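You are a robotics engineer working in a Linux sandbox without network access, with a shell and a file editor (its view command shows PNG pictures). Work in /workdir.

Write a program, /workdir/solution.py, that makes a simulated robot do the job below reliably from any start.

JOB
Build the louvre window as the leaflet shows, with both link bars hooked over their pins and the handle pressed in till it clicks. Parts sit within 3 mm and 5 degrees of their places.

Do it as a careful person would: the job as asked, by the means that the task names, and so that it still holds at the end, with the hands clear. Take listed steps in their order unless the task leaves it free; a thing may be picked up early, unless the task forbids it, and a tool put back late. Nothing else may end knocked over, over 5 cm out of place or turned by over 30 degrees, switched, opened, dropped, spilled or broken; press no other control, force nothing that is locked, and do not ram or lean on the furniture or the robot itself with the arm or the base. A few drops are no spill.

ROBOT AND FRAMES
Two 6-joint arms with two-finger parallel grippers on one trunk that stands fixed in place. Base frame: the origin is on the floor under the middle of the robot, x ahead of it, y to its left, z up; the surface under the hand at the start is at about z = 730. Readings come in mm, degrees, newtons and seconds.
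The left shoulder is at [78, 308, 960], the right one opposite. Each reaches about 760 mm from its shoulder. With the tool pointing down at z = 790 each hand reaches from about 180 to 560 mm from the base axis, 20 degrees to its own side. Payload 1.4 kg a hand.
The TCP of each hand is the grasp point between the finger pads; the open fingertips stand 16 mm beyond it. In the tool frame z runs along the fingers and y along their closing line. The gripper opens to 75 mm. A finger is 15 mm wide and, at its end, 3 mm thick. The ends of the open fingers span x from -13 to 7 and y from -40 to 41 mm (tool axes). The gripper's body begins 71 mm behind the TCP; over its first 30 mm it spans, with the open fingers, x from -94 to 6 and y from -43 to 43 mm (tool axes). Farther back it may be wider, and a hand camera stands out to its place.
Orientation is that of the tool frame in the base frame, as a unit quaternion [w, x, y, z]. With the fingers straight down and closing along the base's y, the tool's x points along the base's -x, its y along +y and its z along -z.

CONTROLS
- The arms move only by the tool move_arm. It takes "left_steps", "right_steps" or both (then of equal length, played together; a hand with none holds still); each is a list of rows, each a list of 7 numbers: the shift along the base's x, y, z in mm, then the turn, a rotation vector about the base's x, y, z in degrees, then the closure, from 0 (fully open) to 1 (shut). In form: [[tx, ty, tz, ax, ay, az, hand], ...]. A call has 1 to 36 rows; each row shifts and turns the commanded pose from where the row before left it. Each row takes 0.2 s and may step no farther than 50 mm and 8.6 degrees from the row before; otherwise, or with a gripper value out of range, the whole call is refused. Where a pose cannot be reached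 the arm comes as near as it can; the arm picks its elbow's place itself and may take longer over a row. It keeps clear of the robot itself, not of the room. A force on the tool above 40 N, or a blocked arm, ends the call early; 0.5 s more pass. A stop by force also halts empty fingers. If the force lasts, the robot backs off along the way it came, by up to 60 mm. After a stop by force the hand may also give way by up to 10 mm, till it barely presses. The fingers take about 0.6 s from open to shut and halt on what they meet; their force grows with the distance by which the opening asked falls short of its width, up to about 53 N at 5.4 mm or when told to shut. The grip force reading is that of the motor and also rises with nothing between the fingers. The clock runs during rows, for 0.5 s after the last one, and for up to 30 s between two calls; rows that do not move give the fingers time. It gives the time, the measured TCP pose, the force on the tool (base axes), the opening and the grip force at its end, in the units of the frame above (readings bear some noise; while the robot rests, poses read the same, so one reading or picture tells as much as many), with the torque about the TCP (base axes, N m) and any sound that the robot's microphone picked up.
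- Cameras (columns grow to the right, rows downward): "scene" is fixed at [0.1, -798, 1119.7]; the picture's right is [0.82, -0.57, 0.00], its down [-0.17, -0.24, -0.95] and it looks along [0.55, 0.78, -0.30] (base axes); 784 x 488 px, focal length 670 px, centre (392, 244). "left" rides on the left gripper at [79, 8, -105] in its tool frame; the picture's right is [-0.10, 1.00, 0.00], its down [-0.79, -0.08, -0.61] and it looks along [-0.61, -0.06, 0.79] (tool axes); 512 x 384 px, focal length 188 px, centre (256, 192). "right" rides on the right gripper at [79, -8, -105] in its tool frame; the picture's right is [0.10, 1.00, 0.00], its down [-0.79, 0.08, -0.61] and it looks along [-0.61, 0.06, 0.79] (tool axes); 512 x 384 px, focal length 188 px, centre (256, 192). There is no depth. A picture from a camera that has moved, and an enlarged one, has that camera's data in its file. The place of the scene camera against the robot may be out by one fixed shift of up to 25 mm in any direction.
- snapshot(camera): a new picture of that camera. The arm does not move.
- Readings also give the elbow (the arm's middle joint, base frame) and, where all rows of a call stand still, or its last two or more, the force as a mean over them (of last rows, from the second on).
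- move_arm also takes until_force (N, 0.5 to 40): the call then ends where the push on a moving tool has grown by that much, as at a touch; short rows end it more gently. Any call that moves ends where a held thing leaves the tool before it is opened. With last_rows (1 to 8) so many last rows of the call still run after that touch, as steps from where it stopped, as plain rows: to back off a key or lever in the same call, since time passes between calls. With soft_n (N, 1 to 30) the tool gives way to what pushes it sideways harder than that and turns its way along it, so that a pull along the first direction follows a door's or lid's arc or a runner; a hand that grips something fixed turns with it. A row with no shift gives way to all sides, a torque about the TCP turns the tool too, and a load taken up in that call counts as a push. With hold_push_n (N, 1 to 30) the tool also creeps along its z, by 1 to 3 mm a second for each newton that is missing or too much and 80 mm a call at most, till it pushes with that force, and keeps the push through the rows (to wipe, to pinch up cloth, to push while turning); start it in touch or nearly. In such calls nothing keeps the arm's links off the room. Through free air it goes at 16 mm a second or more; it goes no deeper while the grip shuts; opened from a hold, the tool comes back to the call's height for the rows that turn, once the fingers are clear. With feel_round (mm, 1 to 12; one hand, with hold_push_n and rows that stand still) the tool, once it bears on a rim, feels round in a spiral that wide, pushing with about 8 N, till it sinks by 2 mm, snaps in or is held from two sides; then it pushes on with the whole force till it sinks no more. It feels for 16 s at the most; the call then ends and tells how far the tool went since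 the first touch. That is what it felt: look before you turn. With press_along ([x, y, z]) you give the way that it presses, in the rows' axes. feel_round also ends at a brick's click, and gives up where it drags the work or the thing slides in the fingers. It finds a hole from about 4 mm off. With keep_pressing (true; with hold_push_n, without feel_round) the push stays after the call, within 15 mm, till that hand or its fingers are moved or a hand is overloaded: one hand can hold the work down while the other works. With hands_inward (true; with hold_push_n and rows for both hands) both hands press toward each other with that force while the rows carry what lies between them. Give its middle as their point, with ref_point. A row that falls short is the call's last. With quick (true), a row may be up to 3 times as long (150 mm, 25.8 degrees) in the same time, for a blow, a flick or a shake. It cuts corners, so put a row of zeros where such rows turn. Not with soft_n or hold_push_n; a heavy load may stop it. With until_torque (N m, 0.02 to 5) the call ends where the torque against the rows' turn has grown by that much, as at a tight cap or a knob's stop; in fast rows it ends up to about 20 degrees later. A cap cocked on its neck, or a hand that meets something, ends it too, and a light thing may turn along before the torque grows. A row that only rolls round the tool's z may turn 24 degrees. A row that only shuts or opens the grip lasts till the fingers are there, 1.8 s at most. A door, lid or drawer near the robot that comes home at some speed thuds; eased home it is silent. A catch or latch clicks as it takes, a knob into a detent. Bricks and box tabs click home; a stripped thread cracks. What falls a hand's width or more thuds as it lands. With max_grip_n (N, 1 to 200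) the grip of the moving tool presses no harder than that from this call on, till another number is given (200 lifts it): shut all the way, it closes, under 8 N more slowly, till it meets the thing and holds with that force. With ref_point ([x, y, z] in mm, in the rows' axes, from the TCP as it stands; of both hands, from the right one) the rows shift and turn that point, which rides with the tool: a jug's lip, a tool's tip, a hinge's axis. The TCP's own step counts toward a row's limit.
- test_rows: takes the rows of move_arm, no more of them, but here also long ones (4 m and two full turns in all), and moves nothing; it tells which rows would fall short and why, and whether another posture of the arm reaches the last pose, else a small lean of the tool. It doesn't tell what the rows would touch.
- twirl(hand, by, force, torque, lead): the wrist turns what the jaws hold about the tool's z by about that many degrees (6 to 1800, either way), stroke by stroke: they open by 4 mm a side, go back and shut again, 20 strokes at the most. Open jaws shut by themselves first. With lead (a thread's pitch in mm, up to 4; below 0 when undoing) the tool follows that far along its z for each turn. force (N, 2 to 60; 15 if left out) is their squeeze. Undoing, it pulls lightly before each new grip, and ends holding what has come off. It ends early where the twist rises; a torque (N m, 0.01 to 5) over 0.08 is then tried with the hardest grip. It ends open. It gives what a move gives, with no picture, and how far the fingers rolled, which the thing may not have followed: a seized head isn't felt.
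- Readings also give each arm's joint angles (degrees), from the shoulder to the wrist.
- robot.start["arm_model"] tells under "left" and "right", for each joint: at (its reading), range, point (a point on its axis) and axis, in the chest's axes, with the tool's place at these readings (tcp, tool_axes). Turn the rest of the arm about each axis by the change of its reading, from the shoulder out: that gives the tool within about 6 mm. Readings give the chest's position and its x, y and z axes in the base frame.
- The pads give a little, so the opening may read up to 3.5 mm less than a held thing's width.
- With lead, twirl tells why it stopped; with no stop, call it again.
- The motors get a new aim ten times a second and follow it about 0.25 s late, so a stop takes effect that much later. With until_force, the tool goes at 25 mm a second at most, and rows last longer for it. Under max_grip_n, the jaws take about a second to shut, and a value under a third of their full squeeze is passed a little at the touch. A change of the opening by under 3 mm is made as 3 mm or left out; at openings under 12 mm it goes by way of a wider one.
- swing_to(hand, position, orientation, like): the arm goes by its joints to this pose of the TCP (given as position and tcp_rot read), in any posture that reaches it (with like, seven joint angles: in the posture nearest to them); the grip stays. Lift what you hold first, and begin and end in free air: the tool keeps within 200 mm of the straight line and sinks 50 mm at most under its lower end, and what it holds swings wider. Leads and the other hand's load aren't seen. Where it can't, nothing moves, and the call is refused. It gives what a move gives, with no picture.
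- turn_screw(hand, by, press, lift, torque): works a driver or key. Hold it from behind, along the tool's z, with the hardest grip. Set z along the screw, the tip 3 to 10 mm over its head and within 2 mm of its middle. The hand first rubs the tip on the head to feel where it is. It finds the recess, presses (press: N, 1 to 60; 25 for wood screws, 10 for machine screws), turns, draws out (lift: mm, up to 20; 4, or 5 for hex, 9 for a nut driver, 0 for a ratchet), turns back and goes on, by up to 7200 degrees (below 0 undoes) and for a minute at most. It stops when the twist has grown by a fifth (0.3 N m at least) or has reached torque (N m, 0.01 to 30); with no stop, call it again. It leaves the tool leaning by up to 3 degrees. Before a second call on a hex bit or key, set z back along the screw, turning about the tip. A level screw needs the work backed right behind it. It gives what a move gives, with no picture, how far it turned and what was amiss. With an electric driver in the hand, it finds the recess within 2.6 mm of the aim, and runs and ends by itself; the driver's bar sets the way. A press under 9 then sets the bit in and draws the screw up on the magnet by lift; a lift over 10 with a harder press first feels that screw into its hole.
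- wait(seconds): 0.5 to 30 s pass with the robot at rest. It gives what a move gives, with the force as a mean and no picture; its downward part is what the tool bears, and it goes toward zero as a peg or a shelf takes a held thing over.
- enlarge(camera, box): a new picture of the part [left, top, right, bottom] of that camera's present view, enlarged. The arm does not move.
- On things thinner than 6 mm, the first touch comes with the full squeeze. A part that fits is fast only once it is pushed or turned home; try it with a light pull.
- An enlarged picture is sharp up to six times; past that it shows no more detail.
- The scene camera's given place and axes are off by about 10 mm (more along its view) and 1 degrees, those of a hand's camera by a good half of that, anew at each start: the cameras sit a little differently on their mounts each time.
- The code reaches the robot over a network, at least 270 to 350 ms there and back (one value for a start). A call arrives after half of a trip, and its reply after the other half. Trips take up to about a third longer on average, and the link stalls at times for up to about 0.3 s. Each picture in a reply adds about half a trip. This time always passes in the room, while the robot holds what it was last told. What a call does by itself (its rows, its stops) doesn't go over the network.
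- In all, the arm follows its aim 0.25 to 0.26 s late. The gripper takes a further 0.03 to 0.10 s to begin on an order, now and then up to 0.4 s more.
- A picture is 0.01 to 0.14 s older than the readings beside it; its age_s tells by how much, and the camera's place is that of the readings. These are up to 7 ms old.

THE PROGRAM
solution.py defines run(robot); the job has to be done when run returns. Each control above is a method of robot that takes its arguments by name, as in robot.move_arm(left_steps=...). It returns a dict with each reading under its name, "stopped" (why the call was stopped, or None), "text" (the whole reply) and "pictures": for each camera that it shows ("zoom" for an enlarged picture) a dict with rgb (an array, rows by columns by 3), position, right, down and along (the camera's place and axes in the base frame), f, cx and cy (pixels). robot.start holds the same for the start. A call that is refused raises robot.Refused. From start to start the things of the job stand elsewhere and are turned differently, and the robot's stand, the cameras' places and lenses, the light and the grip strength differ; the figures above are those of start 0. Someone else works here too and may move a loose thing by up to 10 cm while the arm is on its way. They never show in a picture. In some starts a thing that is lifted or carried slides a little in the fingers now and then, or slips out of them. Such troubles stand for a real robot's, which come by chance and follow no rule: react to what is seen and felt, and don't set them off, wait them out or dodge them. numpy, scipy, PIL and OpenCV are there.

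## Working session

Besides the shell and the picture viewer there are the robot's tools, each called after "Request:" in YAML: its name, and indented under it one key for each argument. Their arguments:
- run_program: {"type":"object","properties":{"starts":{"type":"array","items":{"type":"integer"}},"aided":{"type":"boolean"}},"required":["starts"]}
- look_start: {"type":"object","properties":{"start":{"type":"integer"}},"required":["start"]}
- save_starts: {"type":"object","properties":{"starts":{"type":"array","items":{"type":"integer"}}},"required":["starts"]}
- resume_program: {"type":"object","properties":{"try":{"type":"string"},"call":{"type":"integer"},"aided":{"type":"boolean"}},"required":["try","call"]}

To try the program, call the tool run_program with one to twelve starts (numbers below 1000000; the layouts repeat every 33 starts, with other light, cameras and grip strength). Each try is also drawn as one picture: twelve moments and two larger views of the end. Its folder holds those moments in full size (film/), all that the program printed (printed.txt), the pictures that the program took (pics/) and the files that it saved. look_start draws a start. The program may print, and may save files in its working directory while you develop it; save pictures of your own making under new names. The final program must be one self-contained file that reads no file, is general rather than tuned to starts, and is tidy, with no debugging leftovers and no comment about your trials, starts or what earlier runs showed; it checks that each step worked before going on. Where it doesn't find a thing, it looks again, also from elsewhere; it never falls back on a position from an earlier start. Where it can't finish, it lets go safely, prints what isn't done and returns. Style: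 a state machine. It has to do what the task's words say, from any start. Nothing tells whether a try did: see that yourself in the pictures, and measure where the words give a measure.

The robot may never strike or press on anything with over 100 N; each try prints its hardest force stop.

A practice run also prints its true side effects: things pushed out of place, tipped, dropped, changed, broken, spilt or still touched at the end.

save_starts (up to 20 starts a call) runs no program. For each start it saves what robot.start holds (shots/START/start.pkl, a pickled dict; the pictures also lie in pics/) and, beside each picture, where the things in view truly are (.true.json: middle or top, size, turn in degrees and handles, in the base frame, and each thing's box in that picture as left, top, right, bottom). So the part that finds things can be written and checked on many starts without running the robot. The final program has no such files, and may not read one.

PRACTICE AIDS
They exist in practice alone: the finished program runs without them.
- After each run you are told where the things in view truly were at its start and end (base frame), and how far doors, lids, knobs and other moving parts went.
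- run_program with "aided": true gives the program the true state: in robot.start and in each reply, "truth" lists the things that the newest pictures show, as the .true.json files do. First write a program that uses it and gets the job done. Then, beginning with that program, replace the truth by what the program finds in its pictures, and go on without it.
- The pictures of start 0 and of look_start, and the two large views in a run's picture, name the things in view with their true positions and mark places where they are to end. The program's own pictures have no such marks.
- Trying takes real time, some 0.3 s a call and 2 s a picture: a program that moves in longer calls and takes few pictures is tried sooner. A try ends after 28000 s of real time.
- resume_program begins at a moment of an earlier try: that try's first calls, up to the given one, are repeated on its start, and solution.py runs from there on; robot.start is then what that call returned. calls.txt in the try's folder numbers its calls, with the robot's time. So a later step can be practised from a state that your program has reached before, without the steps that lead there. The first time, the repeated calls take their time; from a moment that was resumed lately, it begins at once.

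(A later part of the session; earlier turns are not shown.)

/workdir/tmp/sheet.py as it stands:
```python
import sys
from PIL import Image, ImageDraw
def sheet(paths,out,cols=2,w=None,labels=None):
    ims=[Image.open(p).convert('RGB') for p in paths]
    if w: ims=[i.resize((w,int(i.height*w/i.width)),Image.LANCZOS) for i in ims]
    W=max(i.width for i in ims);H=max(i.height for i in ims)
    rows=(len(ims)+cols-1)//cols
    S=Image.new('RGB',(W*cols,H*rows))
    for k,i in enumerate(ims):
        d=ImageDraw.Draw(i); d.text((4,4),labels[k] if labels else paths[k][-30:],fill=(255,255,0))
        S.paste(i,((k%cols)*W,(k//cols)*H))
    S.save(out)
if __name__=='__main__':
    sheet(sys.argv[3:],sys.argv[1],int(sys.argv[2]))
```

View /workdir/runs/036_start1078/film.png

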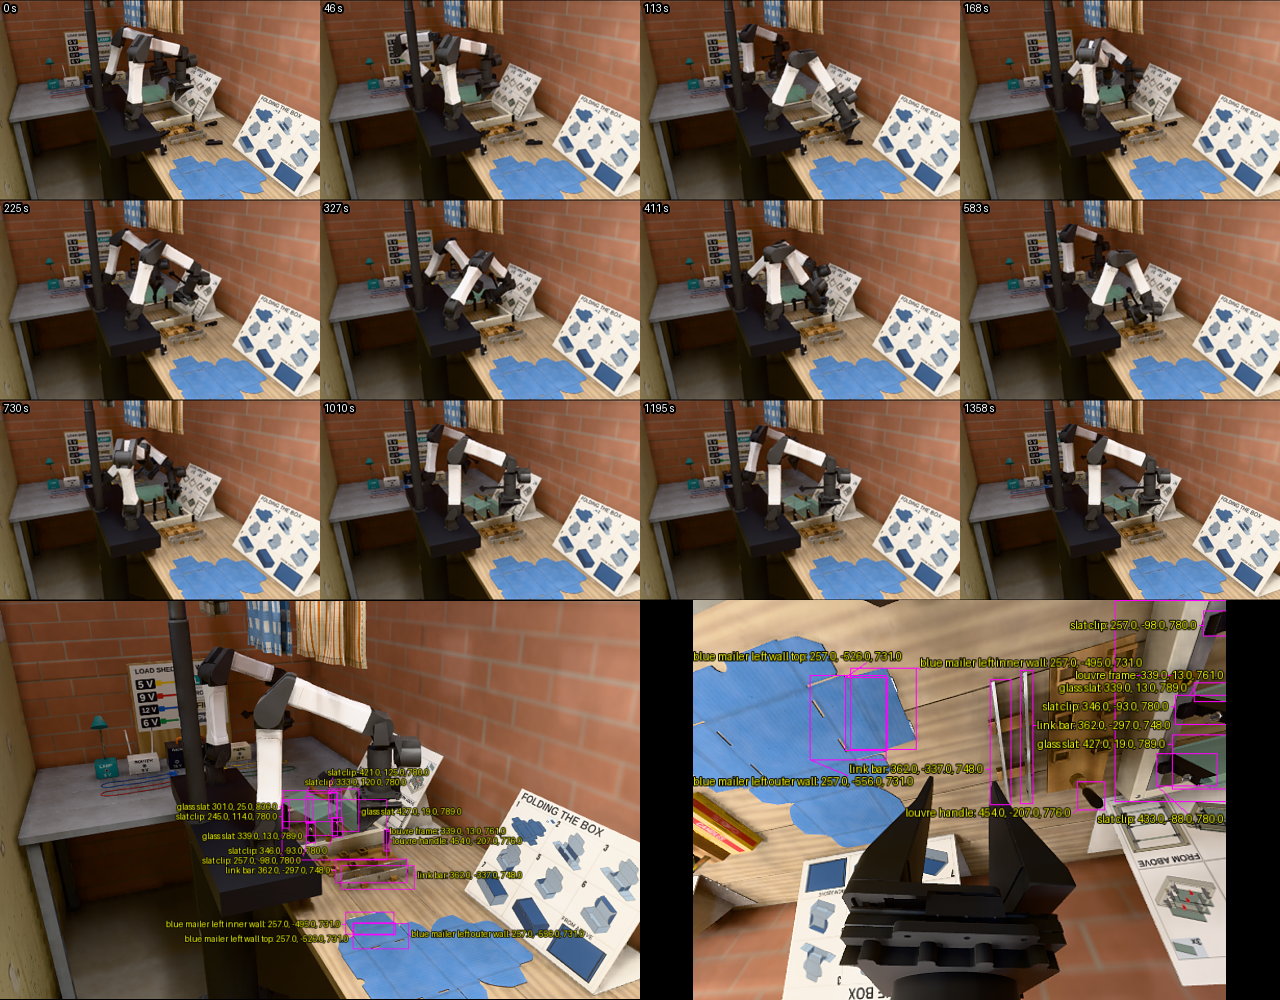

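```bash
cd /workdir; awk 'NR>=310 && NR<=346' runs/036_start1078/calls.txt | tr '\n' ';'; echo; ls runs/036_start1078/pics/*.png | xargs -n1 basename | awk -F_ '$1>=300 && $1<=365' | tr '\n' ' '; cat dev/replay.py; cat dev/dbg.py | head -150
```

```text
310 744.2 s move_arm;311 750.4 s move_arm;312 750.8 s enlarge;313 754.0 s move_arm;314 755.8 s move_arm;315 757.1 s move_arm;316 759.2 s move_arm;317 763.9 s move_arm;318 764.3 s snapshot;319 766.1 s enlarge;320 766.7 s snapshot;321 769.0 s enlarge;322 774.5 s move_arm;323 776.5 s move_arm;324 776.9 s snapshot;325 778.8 s enlarge;326 779.4 s snapshot;327 781.6 s enlarge;328 787.2 s move_arm;329 789.3 s move_arm;330 792.2 s move_arm;331 794.1 s move_arm;332 795.3 s move_arm;333 796.9 s move_arm;334 798.4 s move_arm;335 798.9 s snapshot;336 803.0 s enlarge;337 803.5 s snapshot;338 805.5 s enlarge;339 810.1 s move_arm;340 815.0 s move_arm;341 815.3 s enlarge;342 818.3 s move_arm;343 820.0 s move_arm;344 821.5 s move_arm;345 823.6 s move_arm;346 828.6 s move_arm;
300_right.png 301_zoom.png 310_left.png 311_zoom.png 313_right.png 314_zoom.png 316_zoom.png 324_left.png 325_zoom.png 327_right.png 328_zoom.png 333_left.png 334_zoom.png 335_right.png 336_zoom.png 346_left.png 347_zoom.png 348_right.png 349_zoom.png 352_zoom.png 358_left.png 359_zoom.png 360_right.png 361_zoom.png 365_left.png """replays the recorded replies of a run: job=replay.job(SS,run); job.calibrating(); job.surveying()"""
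import re,json,glob,ast,numpy as np,cv2,os,pickle
def pic(path):
    d=json.load(open(path[:-4]+'.json')); d['rgb']=cv2.imread(path)[...,::-1].copy(); return d
def blocks(run):
    out=[]; P=[p for p in sorted(glob.glob(f'/workdir/runs/{run}/pics/*.png'),key=lambda p:int(os.path.basename(p).split('_')[0])) if '/000_' not in p]
    for b in open(f'/workdir/runs/{run}/replies.txt').read().split('== ')[1:]:
        h,*ls=b.splitlines(); n,m=int(h.split()[0]),h.split()[1]; r={'text':'\n'.join(ls),'stopped':None,'n':n,'method':m}
        for l in ls:
            k,_,v=l.partition(': ')
            try: r[k]=ast.literal_eval(v)
            except Exception: pass
        if m!='move_arm':
            p=P.pop(0); r['pic']=p
        out.append(r)
    return out
class Mock:
    Refused=KeyError
    def __init__(s,run):
        s.B=blocks(run); s.k=0
    def next(s,**a):
        r=dict(s.B[s.k]); s.k+=1
        if 'pic' in r: r['pictures']={os.path.basename(r['pic']).split('_')[1][:-4]:pic(r['pic'])}
        return r
    move_arm=snapshot=enlarge=next
def job(SS,run,st='000_calibrating'):
    rb=Mock(run); SS.dbg.G=vars(SS); J,_,rb.k=SS.dbg.load(f'/workdir/runs/{run}/st/{st}.pkl',vars(SS),rb); rb.k or J.forget(); SS.dbg.VIEWS.clear()
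    def travel(*a):
        while rb.B[rb.k]['method']=='move_arm': J.call('move_arm')
    J.visit=travel; J.travel=travel
    def look(arm,points=None,margin=12):
        r=J.call('snapshot'); v=SS.View(list(r['pictures'].values())[0],arm,np.vstack([J.balls(e,load=False) for e in J.arms])); SS.dbg.seen(v); return v
    J.look=look
    return J
import numpy as np, cv2, pickle, sys, os, time
def draw(view,outlines=(),scale=2,gam=0.7,mask=False,text=None):
    im=(255*(view.rgb/255.)**gam).astype('uint8')
    if mask: im[view.blocked<9999]=(im[view.blocked<9999]*.6+[90,0,0]).astype('uint8')
    im=cv2.resize(im,None,fx=scale,fy=scale,interpolation=cv2.INTER_CUBIC)
    for o in outlines:
        if o.view is not view: continue
        good=np.exp(-o.offset**2/(0.8**2+(0.5*o.scale)**2))*np.minimum(2*o.strength,1)>.4 if hasattr(o,'offset') else np.ones(len(o.pixels),bool)
        for p,g in zip((o.pixels+.5)*scale-.5,good): cv2.circle(im,tuple(int(round(a*16)) for a in p),int(8+4*scale),(0,255,0) if g else (255,0,255),-1,cv2.LINE_AA,4)
    if text: cv2.putText(im,text,(4,14),0,.45,(255,255,0),1,cv2.LINE_AA)
    return im
def show(ims,cols,path='/workdir/tmp/s1.png'):
    H=max(i.shape[0] for i in ims);W=max(i.shape[1] for i in ims); S=np.zeros((H*((len(ims)+cols-1)//cols),W*cols,3),'uint8')
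    for k,i in enumerate(ims): S[(k//cols)*H:(k//cols)*H+i.shape[0],(k%cols)*W:(k%cols)*W+i.shape[1]]=i
    cv2.imwrite(path,S[...,::-1])
VIEWS=[]; T0=time.time(); LIVE=False
def begin(robot):
    global LIVE; LIVE=True
    np.set_printoptions(suppress=True,linewidth=220,precision=1)
    sys.stdout=open('out.txt','w',buffering=1)
def log(*a):
    print('[%4d]'%(time.time()-T0),*a)
def seen(view):
    view.n=len(VIEWS); view.T_read=view.T.copy(); view.truth=TRUTH; VIEWS.append(view)
def moved(body,plans,done):
    if LIVE:
        for arm,rows in plans.items():
            g=arm.fk(rows[-1]); log('   move',arm.side,len(rows),'to',g[:3,3],'err',arm.tool[:3,3]-g[:3,3],'dq',arm.q-rows[-1],'F',arm.force,'w',arm.opening,'' if done else 'STOPPED')
def save(name,obj):
    import __main__,types
    class P(pickle.Pickler):
        def persistent_id(s,o):
            if type(o).__name__=='Robot' or type(o).__name__=='Mock': return ('robot',)
            if type(o).__name__=='Kind': return ('g',[k for k,v in G.items() if v is o][0])
            if isinstance(o,type) and o.__name__ in G and G[o.__name__] is o: return ('g',o.__name__)
            if type(o).__name__=='Shape':
                for k,v in G.items():
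                    if v is o: return ('g',k)
            return None
    P(open(name,'wb')).dump(obj)
def load(name,G_,robot=None):
    class U(pickle.Unpickler):
        def persistent_load(s,p): return robot if p[0]=='robot' else G_.get(p[1])
    return U(open(name,'rb')).load()
G={}
CALLS=0; TRUTH=[]; FITS=0
def called(method,reply):
    global CALLS,TRUTH; CALLS+=1
    if reply.get('truth') and reply.get('pictures'): TRUTH=reply['truth']
    t=reply.get('text','')
    if LIVE: open('replies.txt','a').write('== %d %s %s\n%s\n'%(CALLS,method,[k for k in reply if not k.startswith(('left_','right_'))],t))
    for l in t.splitlines():
        if LIVE and any(w in l for w in('heard','stopped','left the','slip')): log('   HEARD',CALLS,l[:230])
def start(robot,G_):
    global G,CALLS; G=G_; begin(robot); os.makedirs('st',exist_ok=True); os.makedirs('fit',exist_ok=True)
    if 'scene' not in (robot.start.get('pictures') or {}):
        name=open('/workdir/tmp/resume.txt').read().split()
        job,state,CALLS=load(name[0],G,robot); log('resumed',name,state,CALLS)
        for arm in job.arms: arm.read(robot.start); vars(arm).setdefault('lead',np.zeros(6)); vars(arm).setdefault('trail',__import__('collections').deque(maxlen=16))
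        for k,v in dict(detours=0,plan=None,spots=[],surveyed=True,clicks=0).items(): vars(job).setdefault(k,v)
        job.frame.merit=1.
        if len(name)>2: exec(' '.join(name[2:]),G,dict(job=job))
        return job,getattr(job,name[1] if len(name)>1 else state)
    job=G['Job'](robot); return job,job.calibrating
def state(job,state):
    log('STATE',state.__name__,'call',CALLS,'step',12-len(job.steps))
    w=job.wide_views; job.wide_views=[]; job.calibration.cov=None
    save('st/%03d_%s.pkl'%(CALLS,state.__name__),(job,state.__name__,CALLS)); job.wide_views=w
NAME={'CLIP':'slat clip','SLAT':'glass slat','BAR':'link bar','HANDLE':'louvre handle'}
def fit(tag,outlines,item,before,frame=None,wholes=()):
    global FITS; FITS+=1
    if not LIVE: return
    sh,ln=G['support'](outlines,item if hasattr(item,'shape') else None); extra=''; views=list({id(o.view):o.view for o in outlines}.values())
    if item is None:
        for k,v in enumerate(views): cv2.imwrite('fit/%03d_%d.jpg'%(FITS,k),draw(v,outlines,1.5,text='%d %s'%(FITS,tag))[...,::-1])
        return log('FIT',FITS,tag)
    c=G['shift'](*item.shape.centre) if hasattr(item,'shape') else np.eye(4)
    if hasattr(item,'shape'):
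        n=[v for k,v in NAME.items() if G[k] is item.shape][0]; T=[t for v in views for t in v.truth if t['name']==n]
        if T:
            t=min(T,key=lambda t:np.linalg.norm(item.centre-t['centre'])); e=item.centre-t['centre']; extra='| err %s'%e
            F=[t for v in views for t in v.truth if t['name']=='louvre frame']
            if frame and F:
                Ft=G['shift'](*F[0]['centre'][:2],730)@G['turn']('z',F[0]['yaw'])
                extra='| in frame %s true %s tilt %s yaw %s'%(G['put'](G['inv'](frame.T),item.centre),G['put'](G['inv'](Ft),np.array(t['centre'],float)),t['tilt'],(t['yaw']-F[0]['yaw']+180)%360-180)
    log('FIT',FITS,tag,'%.2f %d'%(sh,ln),G['gap'](item.T@c,before@c),extra)
    for k,v in enumerate(views): cv2.imwrite('fit/%03d_%d.jpg'%(FITS,k),draw(v,outlines,1.5,text='%d %s %s'%(FITS,tag,v.arm.side))[...,::-1])
    for v in views: v.masks={}
    save('fit/%03d.pkl'%FITS,(tag,views,item,before,frame))
    if wholes: save('fit/%03d_w.pkl'%FITS,wholes)

def setback():
    import traceback
    e=sys.exc_info()[1]
    log('SETBACK',e if isinstance(e,G['Setback']) else 'EXCEPTION '+traceback.format_exc())
```

```bash
cd /workdir; python - <<'E'
import glob,os,re
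for run in ('036_start1078',):
    calls=[l.split() for l in open(f'runs/{run}/calls.txt')]
    P=[p for p in sorted(glob.glob(f'runs/{run}/pics/*.png'),key=lambda p:int(os.path.basename(p).split('_')[0])) if '/000_' not in p]
    C=[c for c in calls if c[-1]!='move_arm']
    print(len(P),len(C))
    for c,p in zip(C,P):
        if 296<=int(c[0])<=366: print(c,os.path.basename(p))
E
```

```text
216 216
['296', '711.4', 's', 'snapshot'] 335_right.png
['297', '713.2', 's', 'enlarge'] 336_zoom.png
['306', '731.8', 's', 'snapshot'] 346_left.png
['307', '736.7', 's', 'enlarge'] 347_zoom.png
['308', '737.2', 's', 'snapshot'] 348_right.png
['309', '738.9', 's', 'enlarge'] 349_zoom.png
['312', '750.8', 's', 'enlarge'] 352_zoom.png
['318', '764.3', 's', 'snapshot'] 358_left.png
['319', '766.1', 's', 'enlarge'] 359_zoom.png
['320', '766.7', 's', 'snapshot'] 360_right.png
['321', '769.0', 's', 'enlarge'] 361_zoom.png
['324', '776.9', 's', 'snapshot'] 365_left.png
['325', '778.8', 's', 'enlarge'] 366_zoom.png
['326', '779.4', 's', 'snapshot'] 367_right.png
['327', '781.6', 's', 'enlarge'] 368_zoom.png
['335', '798.9', 's', 'snapshot'] 376_left.png
['336', '803.0', 's', 'enlarge'] 377_zoom.png
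['337', '803.5', 's', 'snapshot'] 378_right.png
['338', '805.5', 's', 'enlarge'] 379_zoom.png
['341', '815.3', 's', 'enlarge'] 383_zoom.png
['348', '836.0', 's', 'enlarge'] 390_zoom.png
['350', '839.4', 's', 'enlarge'] 392_zoom.png
['352', '844.2', 's', 'enlarge'] 394_zoom.png
['354', '858.3', 's', 'enlarge'] 397_zoom.png
['356', '863.4', 's', 'enlarge'] 399_zoom.png
['358', '866.6', 's', 'enlarge'] 401_zoom.png
['360', '876.2', 's', 'enlarge'] 403_zoom.png
['362', '881.9', 's', 'enlarge'] 405_zoom.png
['364', '885.5', 's', 'enlarge'] 407_zoom.png
['366', '896.6', 's', 'enlarge'] 409_zoom.png
```

```bash
cd /workdir; P=runs/036_start1078/pics; python tmp/sheet.py /tmp/s1.png 4 $P/376_left.png $P/378_right.png $P/383_zoom.png $P/390_zoom.png $P/392_zoom.png $P/394_zoom.png $P/397_zoom.png $P/399_zoom.png $P/401_zoom.png $P/403_zoom.png $P/405_zoom.png $P/407_zoom.png
```

```text
(no output)
```

View /tmp/s1.png

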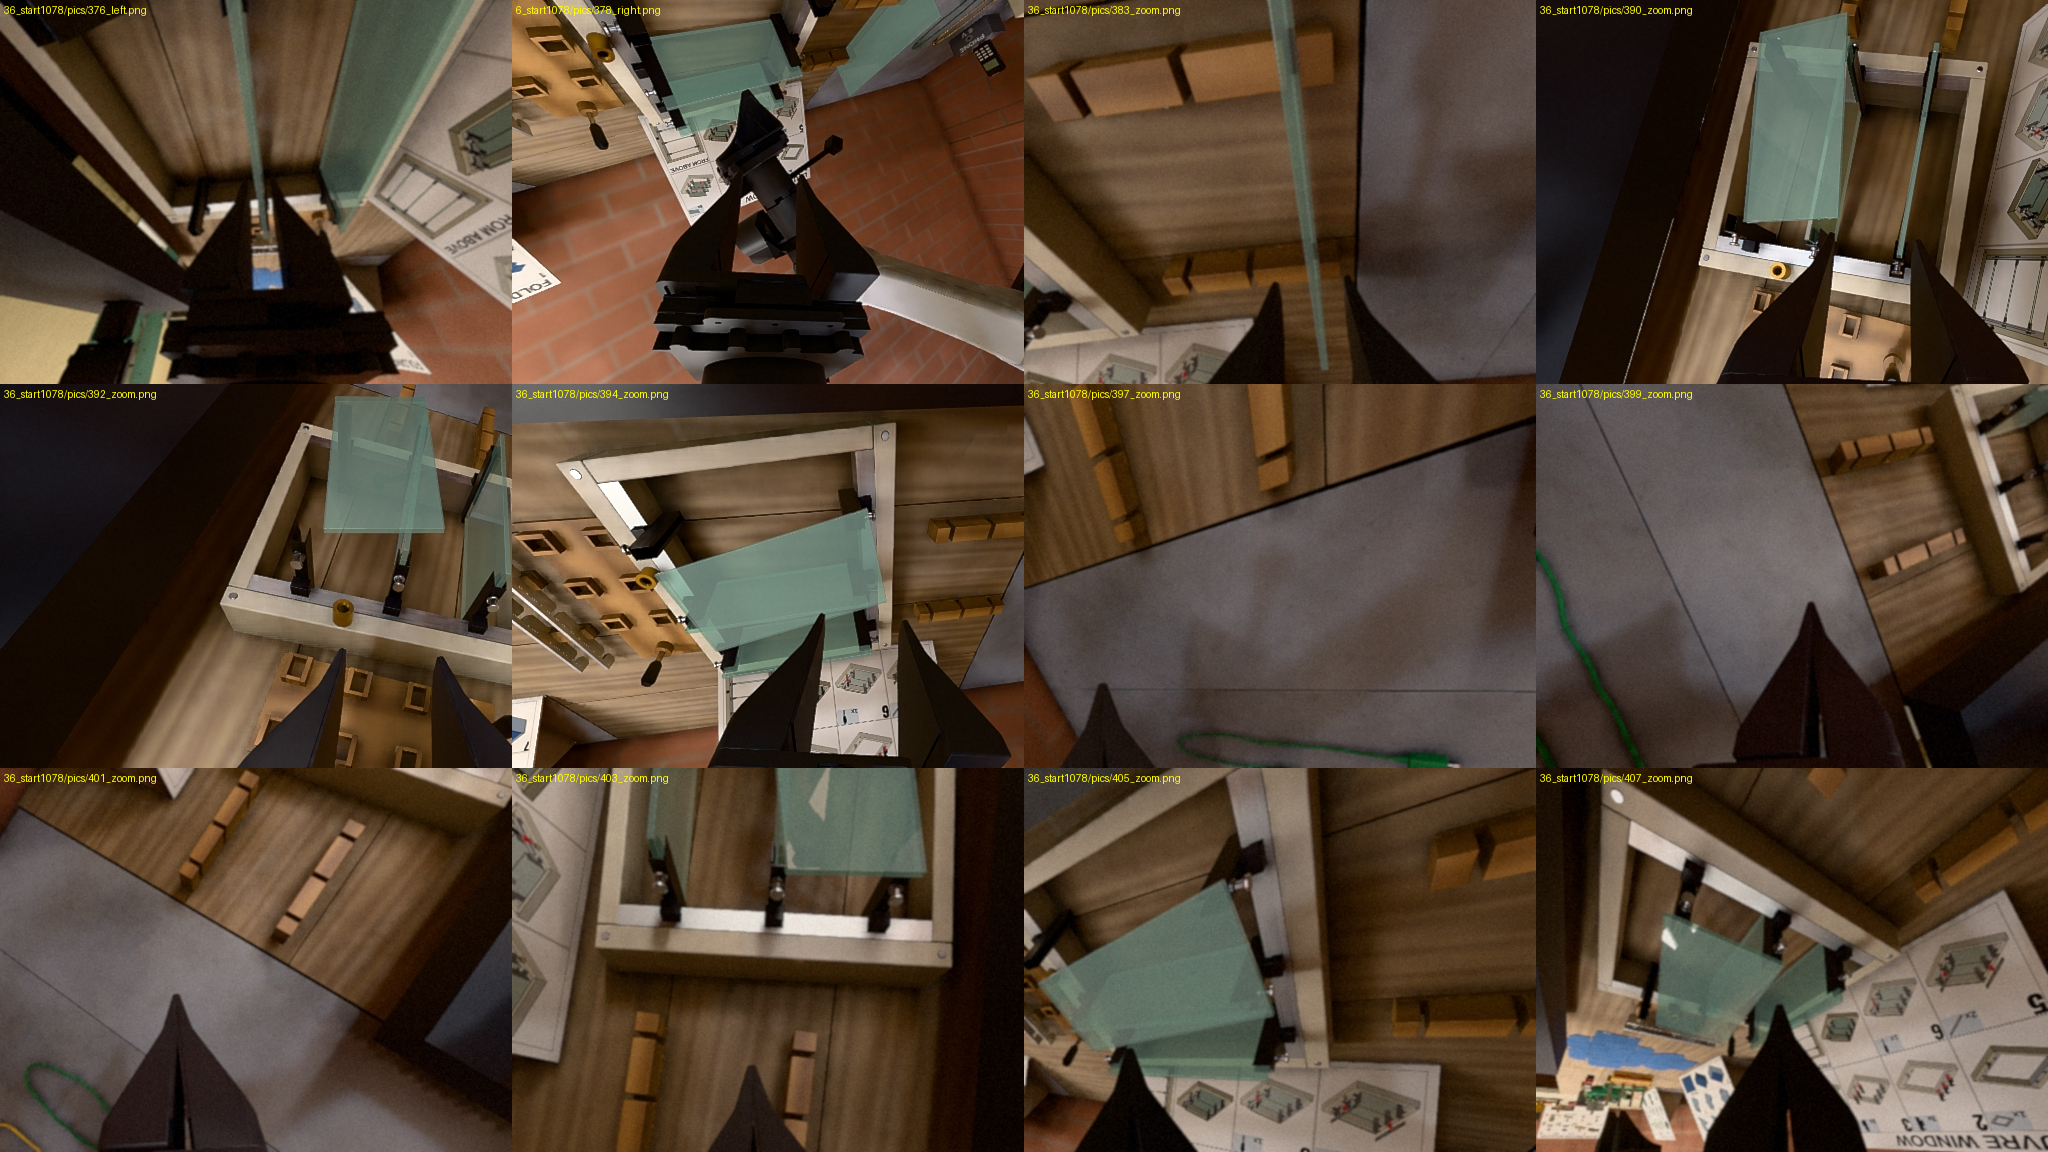

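```bash
cd /workdir
cat src/d_vision.py
```

```text
# ---------------------------------------------------------------- fitting models to pictures

CAMERA_DOUBT = np.array([1.0, 1.0, 1.0, 0.2, 0.2, 0.2])


def sample(image, pixels):
    flat = pixels.astype(np.float32).reshape(len(pixels), -1, 2)
    values = cv2.remap(image, flat[..., 0], flat[..., 1], cv2.INTER_LINEAR, borderMode=cv2.BORDER_REPLICATE)
    return values.reshape(pixels.shape[:-1] + image.shape[2:])


class View:
    """A hand camera's picture, with the camera's pose and the depth at which the robot blocks each pixel."""

    def __init__(self, picture, arm, balls):
        self.arm, self.motors, self.rgb = arm, arm.motors, picture["rgb"]
        self.f, self.c = picture["f"], np.array([picture["cx"], picture["cy"]]) - 0.5
        self.T, self.masks = arm.camera(self.motors), {}
        self.blocked = np.full(self.rgb.shape[:2], 9999, np.uint16)
        centres, radii = put(inv(self.T), balls[:, :3]), balls[:, 3] * 1.05 + 1
        ahead = (centres[:, 2] > 5) & (norm(centres) > 1.3 * radii)
        centres, radii = centres[ahead], radii[ahead]
        widths = radii / np.sqrt(1 - (radii / norm(centres)) ** 2)
        rims = put(heading(centres, [1, 0, 0]), rod("z", (0, 0), [(0, 1)], 12)) * widths[:, None, None]
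        rims += centres[:, None]
        corners = np.clip(rims[..., :2] / np.maximum(rims[..., 2:], 2) * self.f + self.c, -9000, 9000)
        depths = norm(centres) - radii
        for k in np.argsort(-depths):
            cv2.fillConvexPoly(self.blocked, corners[k].round().astype(np.int32), int(depths[k]))

    @property
    def eye(self):
        return self.T[:3, 3]

    @property
    def image(self):
        return self.rgb.astype(np.float32)

    def pixels(self, points):
        local = (points - self.eye) @ self.T[:3, :3]
        return local[..., :2] / np.maximum(local[..., 2:], 1) * self.f + self.c

    def probe(self, image, poses, points):
        """The image's values at the points of a thing, for each of its poses; NaN outside the picture."""
        lens = np.array([[self.f, 0, self.c[0], 0], [0, self.f, self.c[1], 0], [0, 0, 1, 0]]) @ inv(self.T)
        points, values = np.swapaxes(points, -1, -2).astype(np.float32), []
        for k in range(0, len(poses), 2000):
            M = (lens @ poses[k:k + 2000]).astype(np.float32)
            x, y, z = np.swapaxes(M[..., :3] @ (points[k:k + 2000] if points.ndim == 3 else points) + M[..., 3:], 0, 1)
            z = np.maximum(z, 1)
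            values.append(cv2.remap(image, x / z, y / z, cv2.INTER_LINEAR, borderValue=(np.nan,) * 4))
        return np.concatenate(values) if values else np.zeros((0, points.shape[-1]))

    def likeness(self, colour):
        """How well each pixel fits a colour, from 0 to 1; the wood in the picture sets the scale."""
        if colour not in self.masks:
            self.masks[colour] = self.mask(colour)
        return self.masks[colour]

    def mask(self, colour):
        red, green, blue = np.moveaxis(cv2.GaussianBlur(self.image, (0, 0), 0.8) + 1, -1, 0)
        wood = (red - blue > 0.2 * green) & (green > 50)
        wood |= wood.sum() < 500
        warmth, light = (red - blue) / max(np.percentile((red - blue)[wood], 45), 25), green / np.median(green[wood])
        if colour == "dark":
            not_warm = (0.5 + 2 * np.maximum(0.45 - light, 0) - warmth) / 0.06
            not_blue = (0.3 - (blue - red - 8) / green) / 0.03
            return expit(np.minimum(not_warm, not_blue)) * expit((1.2 - light) / 0.08)
        if colour == "pale":
            return expit((0.6 - warmth / light) / 0.1) * expit((red / np.median(red[wood]) - 0.85) / 0.06)
        if colour == "orange":
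            return expit((warmth / light - 1.35) / 0.12)
        if colour == "green":
            return expit((1.08 - red / green) / 0.03) * expit((0.97 - blue / green) / 0.02)
        if colour == "grey":
            return expit((self.streaks(blue / green, 18) - 0.06) / 0.015) * expit((light - 0.45) / 0.06)
        return expit((self.streaks(blue, 6) - 22) / 6) * expit((0.8 - warmth) / 0.1)

    def streaks(self, image, reach):
        """How far each pixel stands out above the image within reach (mm) of it."""
        size = 2 * int(reach * self.f / (self.eye[2] - TABLE)) + 3
        return cv2.morphologyEx(image, cv2.MORPH_TOPHAT, np.ones((size, size)))

    def without(self, things):
        """The same view with what these things cover left out."""
        view = copy.copy(self)
        view.blocked = self.blocked.copy()
        for thing in things:
            for corners in thing.shape.solids:
                corners = put(thing.T, corners)
                depth = (corners - self.eye) @ self.T[:3, 2] - 20
                cuts = [a + (b - a) * u / (u - v) for a, u in zip(corners[depth > 0], depth[depth > 0])
                        for b, v in zip(corners[depth <= 0], depth[depth <= 0])]
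                if depth.max() > 0:
                    pixels = self.pixels(np.vstack([corners[depth > 0], *cuts])).round().astype(np.int32)
                    cv2.fillConvexPoly(view.blocked, cv2.convexHull(pixels), 0)
        return view

    def unblocked(self, image):
        """The image with NaN where the robot is in the way."""
        image = image.astype(np.float32)
        image[self.blocked < 9999] = np.nan
        return image

    def rays(self, pixels):
        return unit(np.concatenate([(pixels - self.c) / self.f, np.ones(pixels.shape[:-1] + (1,))], -1)
                    @ self.T[:3, :3].T)

    def shows(self, points, pixels=None):
        """Which points lie in the picture and are not behind the robot."""
        pixels = self.pixels(points) if pixels is None else pixels
        inside = ((pixels > 2) & (pixels < np.array(self.blocked.shape[::-1]) - 3)).all(-1)
        inside &= (points - self.eye) @ self.T[:3, 2] > 20
        index = np.where(inside[..., None], pixels, 0).round().astype(int)
        return inside & (self.blocked[index[..., 1], index[..., 0]] > norm(points - self.eye))


class Outline:
    """The edge points of a thing that a view should show, and where it does show edges near them."""

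    def __init__(self, view, thing, others=()):
        shape, T = thing.shape, thing.T
        index, rim = shape.seen(put(inv(T), view.eye))
        points = put(T, shape.points[index])
        keep = view.shows(points)
        for other in others:
            if other is not thing and keep.any():
                offset, rays = other.centre - view.eye, unit(points - view.eye)
                near = keep & (offset @ offset - (rays @ offset) ** 2 < other.shape.radius ** 2)
                keep[near] = ~other.shape.hides(put(inv(other.T), view.eye), put(inv(other.T), points[near]))
        self.view, self.thing, self.index, self.rim = view, thing, index[keep], rim[keep]
        self.weight = shape.weight[self.index]
        self.project()

    def project(self):
        view, shape, T = self.view, self.thing.shape, self.thing.T
        self.points = put(T, shape.points[self.index])
        self.pixels = view.pixels(self.points)
        along = view.pixels(self.points + shape.tangents[self.index] @ T[:3, :3].T) - self.pixels
        outward = view.pixels(self.points + unit(shape.normals[self.index].sum(1)) @ T[:3, :3].T) - self.pixels
        self.normals = unit(along)[:, ::-1] * [-1, 1]
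        self.normals *= np.where(np.sum(outward * self.normals, 1) < 0, -1, 1)[:, None]
        self.scale = view.f / np.maximum((self.points - view.eye) @ view.T[:3, 2], 20)
        self.length = norm(along) * shape.length[self.index]

    def search(self, image, reach):
        """Finds the best edge within reach (mm) across each point: its offset in pixels and its strength."""
        self.reach = reach = max(1.5, reach * np.median(self.scale))
        step = max(0.5, reach / 16)
        offsets = np.arange(-np.ceil(reach / step) - 2, np.ceil(reach / step) + 3) * step
        along = self.normals[:, ::-1] * [-1, 1] * np.clip(self.length, 1, 9)[:, None] / 3
        across = self.pixels[:, None] + offsets[:, None] * self.normals[:, None]
        profile = sum(sample(image, across + k * along[:, None]) for k in (-1, 0, 1)) / 3
        slope = norm(profile[:, 2:] - profile[:, :-2]) * (4.6 / np.sqrt(profile.mean((1, 2)) + 4))[:, None]
        slope[:, 1:-1] = slope[:, 1:-1] / 2 + (slope[:, 2:] + slope[:, :-2]) / 4
        a, b, c = slope[:, :-2], slope[:, 1:-1], slope[:, 2:]
        merit = ((b >= a) & (b > c) & (b > 2.5)) * np.minimum(b, 25) ** 0.7 * np.exp(-(offsets[2:-2] / reach) ** 2)
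        best = np.arange(len(merit)), merit.argmax(1)
        a, b, c = a[best], b[best], c[best]
        self.offset = offsets[2:-2][best[1]] + step / 2 * np.clip((a - c) / np.minimum(a - 2 * b + c, -1e-6), -1, 1)
        self.strength = np.where(merit[best] > 0, np.minimum(b / 12, 1), 0)

    def equations(self):
        """Normal equations for a nudge of the thing about the base's origin."""
        view = self.view
        local = (self.points - view.eye) @ view.T[:3, :3]
        pull = np.c_[self.normals, -np.sum(self.normals * local[:, :2], 1) / local[:, 2]] @ view.T[:3, :3].T
        J = np.c_[pull, np.radians(np.cross(self.points, pull))] * self.scale[:, None]
        share = self.weight * np.minimum(self.length / self.scale / 10, 1) / (0.4 ** 2 + (0.25 * self.scale) ** 2)
        weight = share * self.strength / (1 + (self.offset / (0.4 * self.reach)) ** 2) ** 2
        return J.T @ (J * weight[:, None]), J.T @ (weight * self.offset)

    def rater(self, width):
        """A function that rates poses near the thing's by the contrast across these edges, width pixels a side."""
        view, shape = self.view, self.thing.shape
        image = view.unblocked(np.sqrt(cv2.GaussianBlur(view.image, (0, 0), 0.6 * width) + 4))
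        across = np.c_[self.normals, 0 * self.scale] @ view.T[:3, :3].T @ self.thing.T[:3, :3]
        across *= width / self.scale[:, None]
        points = np.vstack([shape.points[self.index] + across, shape.points[self.index] - across])
        weights = self.weight * self.length / np.maximum(self.scale, 3) * np.where(self.rim, 1, 0.6)

        def rate(poses):
            one, two = np.split(view.probe(image, poses, points), 2, axis=1)
            contrast = np.nan_to_num(np.einsum("pnc,pnc->pn", one - two, one - two))
            return contrast / (contrast + 2.0) @ weights

        return rate

    def support(self):
        """The length of outline (mm) that has an edge right on it, and the whole length."""
        length = self.weight * self.length / self.scale * np.where(self.rim, 1, 0.5)
        on = np.exp(-self.offset ** 2 / (0.8 ** 2 + (0.5 * self.scale) ** 2)) * np.minimum(2 * self.strength, 1)
        return np.array([length @ on, length.sum()])


def about_origin(point):
    """Maps a nudge about a point to the same nudge about the base's origin."""
    A = np.eye(6)
    A[:3, 3:] = np.radians(np.cross(point, np.eye(3))).T
    return A


class Belief:
    """Where a view or thing is thought to be, and how surely: doubts are along the axes given (or the base's).

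    With an anchor, the belief rides along with that view, as a held part does with its hand's camera.
    """

    def __init__(self, item, doubt, axes=np.eye(3), anchor=None):
        self.item, self.anchor = item, anchor
        self.pivot = item.shape.centre if isinstance(item, Thing) else np.zeros(3)
        self.guess = (inv(anchor.T) if anchor else np.eye(4)) @ item.T @ shift(*self.pivot)
        axes = np.kron(np.eye(2), axes)
        self.weight = axes @ np.diag(1 / np.square(doubt)) @ axes.T

    @property
    def point(self):
        return put(self.item.T, self.pivot)

    def miss(self):
        return gap(self.item.T @ shift(*self.pivot), self.anchor.T @ self.guess if self.anchor else self.guess)


def adjust(views, things, beliefs, reaches, others=()):
    """Moves the views and things that have a belief till the things' edges lie on those in the pictures.

    Returns the outlines as they end. The others only hide things.
    """
    slot = {id(belief.item): slice(6 * k, 6 * k + 6) for k, belief in enumerate(beliefs)}
    images, outlines = {id(view): view.image for view in views}, []
    for k, reach in enumerate([*reaches, reaches[-1]]):
        if k % 2 == 0:
            outlines = [Outline(view, thing, [*things, *others]) for view in views for thing in things]
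            outlines = [outline for outline in outlines if len(outline.index) > 3]
        for outline in outlines:
            outline.project()
            outline.search(images[id(outline.view)], reach)
        if k == len(reaches) or not beliefs:
            break
        levers = {id(belief.item): about_origin(belief.point) for belief in beliefs}
        H, g = np.zeros((6 * len(beliefs),) * 2), np.zeros(6 * len(beliefs))
        for belief in beliefs:
            J = np.zeros((6, len(g)))
            J[:, slot[id(belief.item)]] = np.eye(6)
            if id(belief.anchor) in slot:
                J[:, slot[id(belief.anchor)]] = -about_origin(-belief.point) @ levers[id(belief.anchor)]
            H, g = H + J.T @ belief.weight @ J, g - J.T @ belief.weight @ belief.miss()
        for outline in outlines:
            J = np.zeros((6, len(g)))
            for item, sign in ((outline.thing, 1), (outline.view, -1)):
                if id(item) in slot:
                    J[:, slot[id(item)]] = sign * levers[id(item)]
            A, b = outline.equations()
            H, g = H + J.T @ A @ J, g + J.T @ b
        step = np.linalg.solve(H, g)
        for belief in beliefs:
            belief.item.T = nudge(belief.item.T, step[slot[id(belief.item)]], belief.point)
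    return outlines


def support(outlines, thing=None):
    """The share of a thing's outline that the pictures bear out, and the length (mm) they bear out."""
    on, whole = sum((o.support() for o in outlines if thing in (None, o.thing)), np.zeros(2))
    return on / max(whole, 20), on


def appraiser(views, shape, centre, width, by_colour=True):
    """A function that rates any poses of the shape by its colour and by the contrast over width mm across its edges."""
    images = []
    for view in views:
        blur = max(0.6 * width * view.f / norm(centre - view.eye), 0.6)
        colour = view.likeness(shape.colour) if by_colour else np.ones(view.blocked.shape)
        layers = np.dstack([np.sqrt(view.image[..., ::2] + 4), colour])
        images.append(view.unblocked(cv2.GaussianBlur(layers, (0, 0), blur)))
    points, across, outer = np.split(shape.aspects, [3, 6], axis=2)
    pairs = np.concatenate([points - width * across, points + width * across], 1)

    def rate(poses):
        total, seen = 0, 0
        for view, image in zip(views, images):
            aspect = ((put(inv(poses), view.eye) - shape.centre) @ DIRECTIONS.T).argmax(1)
            step = np.subtract(*np.split(view.probe(image, poses, pairs[aspect]), 2, axis=1))
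            contrast = step[..., 0] ** 2 + step[..., 1] ** 2
            edges = contrast / (contrast + 1.0) + 0.5 * step[..., 2] * outer[aspect, :, 0]
            colour = view.probe(image, poses, shape.spots)[..., 2]
            total = total + np.nan_to_num(edges).mean(1) + 1.5 * np.nan_to_num(colour - 1).mean(1)
            seen = seen + np.isfinite(edges).mean(1)
        return total / np.maximum(seen, 0.7 * min(len(views), 3)) - np.maximum(1 - seen, 0)

    return lambda poses: np.concatenate([rate(poses[k:k + 4000]) for k in range(0, len(poses), 4000)])


def tint(views, colour, poses, points):
    """For each pose, how well the points show the colour: the mean over the views, less where few views see them."""
    values = np.array([view.probe(view.unblocked(view.likeness(colour)), poses, points) for view in views])
    return (np.nansum(values, 0) / np.maximum(np.isfinite(values).sum(0), min(len(views), 2))).mean(1)


def hunt(score, views, shape, seeds, reach, doubt, random, rounds=20, width=40, keep=8):
    """Improves the seed poses by ever smaller random nudges; returns the poses and their scores, best first.

    A nudge moves the shape by about reach mm as the views see it, and by no more than the doubt: six sizes along
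    and about the base's axes, or six nudges.
    """
    moved = put(nudge(seeds[:, None], np.eye(7, 6, -1), put(seeds, shape.centre)[:, None]), shape.corners)
    H = np.linalg.inv(doubt.T @ doubt) if np.ndim(doubt) == 2 else np.diag(1 / np.square(doubt))
    for view in views:
        rays = moved - view.eye
        J = ((unit(rays[:, 1:]) - unit(rays[:, :1])) * norm(rays[:, :1])[..., None]).reshape(len(seeds), 6, -1)
        H = H + J @ np.swapaxes(J, 1, 2) / (8 * len(views) * reach ** 2)
    best, merits, spreads = seeds, score(seeds), np.swapaxes(np.linalg.cholesky(np.linalg.inv(H)), 1, 2)
    for k in range(rounds):
        steps = random.normal(size=(len(best), width, 6)) @ spreads * 0.2 ** (k / rounds)
        steps *= random.uniform(0.15, 1, (len(best), width, 1))
        trials = nudge(best[:, None], steps, put(best, shape.centre)[:, None])
        scores = score(trials.reshape(-1, 4, 4)).reshape(len(best), width)
        rows, picks = np.arange(len(best)), scores.argmax(1)
        best = np.where((scores[rows, picks] > merits)[:, None, None], trials[rows, picks], best)
        merits = np.maximum(merits, scores[rows, picks])
        order = np.argsort(-merits)[:max(keep, int(0.87 * len(best)))]
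        best, merits, spreads = best[order], merits[order], spreads[order]
    return best, merits


def resting(shape, poses):
    """Rates poses by how likely it is that the shape has come to rest in them."""
    balls = carry(poses, shape.balls[::len(shape.balls) // 40 + 1])
    height = (balls[..., 2] - balls[..., 3]).min(-1) - TABLE
    inward = np.maximum(200 - balls[..., 0].mean(-1), 0)
    return -(np.minimum(height + 2, 0) / 12) ** 2 - np.clip(height - 2, 0, 60) / 400 - (inward / 30) ** 2


def spread_out(poses, merit, count):
    """So many of the poses with a merit above zero: the best of each square of the table first, then the next best."""
    order = np.argsort(-merit)[:np.sum(merit > 0)]
    cells = poses[order, :2, 3] // 42 @ [1000, 1]
    by_cell = np.argsort(cells, kind="stable")
    rank = np.arange(len(order)) - np.searchsorted(cells[by_cell], cells[by_cell])
    return poses[order[by_cell[np.argsort(rank, kind="stable")[:count]]]]


def tumbled(views, shape, low, high, solids, random):
    """Poses in which a long, dark thing may lie in a part of the table, judged by colour alone.

    Wide dark areas, such as the floor beyond the table's edge, are left out.
    """
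    axes = [*(np.arange(a, b, 7) for a, b in zip(low, high)), TABLE + np.arange(7, 72, 8)]
    spots = shift(*grid(*axes))
    merit = tint(views, shape.colour, spots, np.zeros((1, 3)))
    backdrop = grey_opening(merit.reshape([len(axis) for axis in axes]), (9, 9, 1), mode="nearest").ravel()
    merit -= np.maximum(backdrop + 0.2, 0.6)
    spots, merit = spots[merit > 0], merit[merit > 0]
    for thing in solids:
        merit[thing.distance(spots[:, :3, 3]) < 2] = 0
    yaw, pitch = grid(np.arange(0, 180, 12), (-55, -32, -14, 0, 14, 32, 55))
    slants = np.vstack([turn("z", yaw) @ turn("y", 90 + pitch), [np.eye(4)]])
    lines = (spread_out(spots, merit, 1800)[:, None] @ slants).reshape(-1, 4, 4)
    half, middle = np.ptp(shape.spots[:, 2]) / 2, np.median(shape.spots, 0)
    lines = lines[lines[:, 2, 3] - half * np.abs(lines[:, 2, 2]) > TABLE]
    merit = tint(views, shape.colour, lines, block([0], [0], np.linspace(-half, half, 7)))
    lines = random.permutation(spread_out(lines, merit - 0.6, 6000))[:1400]
    flip, roll = grid((0, 180), np.arange(0, 360, 45))
    return (lines[:, None] @ turn("x", flip) @ turn("z", roll) @ shift(*-middle)).reshape(-1, 4, 4)


def strewn(views, shape, low, high, random, count=400000):
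    """Poses in which a flat thing may lie or lean in a part of the table, judged by colour alone."""
    pitch, roll = random.normal(0, [12, 35], (count, 2)).T * (random.random(count) < 0.6)
    poses = (shift(*random.uniform(low, high, (count, 2)).T, 0) @ turn("z", random.uniform(0, 360, count))
             @ turn("y", pitch) @ turn("x", 90 + roll) @ shift(*-shape.centre))
    height = random.uniform(0, 60, count) * (random.random(count) < 0.35)
    poses = shift(0, 0, TABLE + height - put(poses, shape.corners)[..., 2].min(1)) @ poses
    return poses[np.argsort(-tint(views, shape.colour, poses, shape.spots))[:20000]]


def search(views, shape, seeds, doubt, widths, limit, least, random, prior=lambda poses: 0, by_colour=True):
    """Up to so many things of the shape, found from the seeds; what one covers is left out for the next."""
    found = []
    while len(found) < limit and len(seeds):
        rest, poses, centre = [view.without(found) for view in views], seeds, put(seeds, shape.centre).mean(0)
        for stage, width in enumerate(widths, 1):
            rate = appraiser(rest, shape, centre, width, by_colour)
            scores = rate(poses) + prior(poses)
            if stage == 1:
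                seeds = seeds[np.argsort(-scores)[:6 * len(seeds) // 10 + 1]]
            poses = distinct(poses, scores, 48 // stage, 2 * width, shape.radius / 2)
            poses, scores = hunt(lambda poses: rate(poses) + prior(poses), views, shape, poses, 2.5 * width, doubt,
                                 random, 12, 30, 48 // (stage + 1))
        new, fill = [], np.c_[shape.spots, np.zeros(len(shape.spots))] if shape.balls is None else shape.balls
        for T, score in zip(poses, scores):
            if score > max(least, scores[0] - 0.25) and len(found + new) < limit and all(
                    thing.clearance(carry(T, fill)) > (15 if thing in new else -3) for thing in found + new):
                new.append(Thing(shape, T))
                new[-1].score = score  #DEV
        for thing in new:
            seeds = seeds[thing.distance(put(seeds, shape.spots[::4])).min(1, initial=9) > min(shape.radius / 8 - 7, 8)]
        found += new
        if not new:
            break
    return found


def register(view, things, doubt, random, others=()):
    """Sets a view's pose by things whose places are known; returns their outlines."""
    outlines = [Outline(view, thing, [*things, *others]) for thing in things]
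    outlines = [outline for outline in outlines if len(outline.index) > 10]
    if outlines:
        first, worlds = outlines[0].thing, nudge(np.eye(4), random.normal(size=(1500, 6)) * doubt, view.eye)
        for size, count in ((2.5, 24), (1.2, 6)):
            raters = [(outline.rater(max(size * np.median(outline.scale), 0.9)), outline.thing) for outline in outlines]

            def score(poses):
                slip = norm(gap(first.T @ inv(poses) @ view.T, view.T) / doubt)
                return sum(rate(poses @ inv(first.T) @ thing.T) for rate, thing in raters) / (1 + 0.012 * slip ** 2)

            seeds = (worlds @ first.T)[np.argsort(-score(worlds @ first.T))[:count]]
            worlds = hunt(score, [view], first.shape, seeds, 2 * size, 2 * doubt, random, 12, 24, 6)[0] @ inv(first.T)
        view.T = inv(worlds[0]) @ view.T
    return adjust([view], things, [Belief(view, doubt)], (2, 2, 1.5, 1.5), others)


def refit(views, part, doubt, random, axes=np.eye(3), others=()):
    """Sets a part's pose, which is known but for the doubt (along the axes); returns its outlines."""
    shape, spread = part.shape, np.diag(doubt) @ np.kron(np.eye(2), axes.T)
    belief, start, trials = Belief(part, doubt, axes), part.T @ shift(*shape.centre), []

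    def prior(poses):
        return -0.012 * norm(gap(poses @ shift(*shape.centre), start) @ np.linalg.inv(spread)) ** 2

    seeds = nudge(part.T, random.normal(size=(2500, 6)) * random.uniform(0, 1.5, (2500, 1)) @ spread, part.centre)
    guess, centre = part.T, part.centre
    for by_colour in (False,) if shape is BAR else (True, False):
        poses = seeds
        for width, count in ((1.6, 32), (0.8, 12)):
            rate = appraiser(views, shape, centre, width, by_colour)
            poses = distinct(poses, rate(poses) + prior(poses), count, 2 * width, shape.radius / 2)
            poses, scores = hunt(lambda poses: rate(poses) + prior(poses), views, shape, poses, 2.5 * width, spread,
                                 random, 12, 30, 2 * count // 3)
        for part.T in [*distinct(poses, scores, 4, 2, shape.radius / 2), guess]:
            outlines = adjust(views, [part], [belief], (1.5, 1.5, 1, 1), others)
            trials.append((support(outlines)[0] + 0.8 * prior(part.T), part.T, outlines))
        merits = [merit for merit, _, _ in trials] + 0.3 * rate(np.array([T for _, T, _ in trials]))
        _, part.T, outlines = trials[merits.argmax()]
        if support(outlines)[0] > 0.68:
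            break
    return outlines


def distinct(poses, scores, count, apart, lever=100.0):
    """The best poses, each at least so far from the better ones; a turn counts as its way at this lever."""
    order = np.argsort(-scores)[:200 * count]
    poses = poses[order]
    marks = np.c_[poses[:, :3, 3], poses[:, :3, :3].reshape(-1, 9) * lever / np.sqrt(2)]
    free, chosen = np.ones(len(poses), bool), []
    while free.any() and len(chosen) < count:
        chosen.append(free.argmax())
        free &= norm(marks - marks[chosen[-1]]) > apart
    return poses[chosen]
```

```bash
cd /workdir; grep -n "SLAT\|RACK" src/b_models.py; sed -n '/^class Shape/,/^class Thing/p' src/a_geometry.py | head -75; cat tmp/d4.py
```

```text
97:CLIP, SLAT, HANDLE, TRAY = clip_shape(), slat_shape(), handle_shape(), tray_shape()
100:RACKS = {BAR: Shape([block((x - 10, x + 10), (-20, 20), (0, 17)) for x in (-45, 45)], 20),
101:         SLAT: Shape([block((x - 14, x + 14), (-28, 28), (0, 40)) for x in (-65, 65)], 20)}
class Shape:
    """A body made of convex solids, with points along its edges and along lines drawn on its faces.

    Boxes and balls stand for it where clearances are reckoned; its spots show its colour from any side; load is
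    what it weighs (N).
    """

    def __init__(self, solids, spacing, lines=(), boxes=None, balls=None, colour=None, spots=None, load=0.0):
        self.solids, self.balls = [np.asarray(corners, float) for corners in solids], balls
        self.colour, self.spots, self.load = colour, spots, load
        self.boxes = np.array([[np.min(c, 0), np.max(c, 0)] for c in boxes or self.solids])
        self.corners = block(*np.c_[self.boxes[:, 0].min(0), self.boxes[:, 1].max(0)])
        self.centre = self.corners.mean(0)
        self.radius = norm(np.vstack(self.solids) - self.centre).max()
        self.planes, rows = [], []
        for k, corners in enumerate(self.solids):
            hull = ConvexHull(corners)
            faces = hull.equations
            self.planes.append(faces[np.unique(faces.round(5), axis=0, return_index=True)[1]])
            for i, (triangle, neighbours) in enumerate(zip(hull.simplices, hull.neighbors)):
                for corner, j in enumerate(neighbours):
                    cosine = faces[i, :3] @ faces[j, :3]
                    if j > i and cosine < 0.99999:
                        a, b = corners[np.delete(triangle, corner)]
                        rows += self.along(a, b, spacing, faces[i, :3], faces[j, :3], cosine > 0.9, k)
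        for line, normal in lines:
            for a, b in zip(line[:-1], line[1:]):
                rows += self.along(np.array(a, float), np.array(b, float), spacing / 2, normal, normal, False, -1)
        rows = np.array(rows)
        points, one, two = rows[:, :3], rows[:, 6:9], rows[:, 9:12]
        buried = self.holds(points + 0.05 * unit(one + two))
        for a, b in ((one, two), (two, one)):
            beside = points + 0.2 * unit(b - a * np.sum(a * b, 1, keepdims=True))
            buried |= self.holds(beside - 0.004 * a) & ~self.holds(beside + 0.004 * a) & (rows[:, 13] >= 0)
        rows = rows[~buried]
        self.points, self.tangents, self.normals = rows[:, :3], rows[:, 3:6], rows[:, 6:12].reshape(-1, 2, 3)
        self.round, self.solid, self.length = rows[:, 12] > 0, rows[:, 13].astype(int), rows[:, 14]
        self.weight = np.ones(len(rows))

    @staticmethod
    def along(a, b, spacing, one, two, is_round, solid):
        length = norm(b - a)
        n = max(1, round(length / spacing))
        return [[*(a + (b - a) * (i + 0.5) / n), *unit(b - a), *one, *two, is_round, solid, length / n]
                for i in range(n)]

    def holds(self, points):
        return np.any([(points @ E[:, :3].T + E[:, 3] < 0).all(1) for E in self.planes], 0)

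    def hides(self, eye, points):
        """Which of the points the body hides from the eye."""
        hidden, rays = np.zeros(len(points), bool), points - eye
        end = 1 - 0.3 / norm(rays)
        for E in self.planes:
            slope = rays @ E[:, :3].T
            t = -(E[:, :3] @ eye + E[:, 3] + 0.02) / np.where(np.abs(slope) < 1e-9, 1e-9, slope)
            hidden |= np.where(slope < 0, t, 0).max(1, initial=0) < np.minimum(np.where(slope < 0, 9, t).min(1), end)
        return hidden

    def seen(self, eye):
        """The edge points that the eye sees, and which of them lie on a rim."""
        facing = np.einsum("nj,nkj->nk", eye - self.points, self.normals) > 0
        rim = facing[:, 0] != facing[:, 1]
        index = np.flatnonzero(np.where(self.round, rim, facing.any(1)))
        index = index[~self.hides(eye, self.points[index])]
        return index, rim[index]

    def aspects(self):
        """For each direction: points on the edges seen from there, the way across each, and if it is outermost."""
        rows = []
        for direction in DIRECTIONS:
            eye = self.centre + direction * max(250, 2 * self.radius)
            index, _ = self.seen(eye)
            points, rays = self.points[index], unit(self.points[index] - eye)
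sys_=__import__('sys'); sys_.path.insert(0,'tmp')
from dcase import *
for run,st,c in BARCASES+SLATCASES:
    J,views,shape,low,high,limit=case(run,st); t=time.time()
    J.things=[th for th in J.things if not (th.shape is shape and th.merit<0.5 or th.shape is shape and abs(th.T[2,2])<0.99) ]
    found=J.find_fallen(views,shape,low,high,1,[])
    print('##',run,st,c,[(f.centre.round(),round(float(f.score),2),round(float(f.merit),2)) for f in found],'%.1f'%(time.time()-t),flush=True)
```

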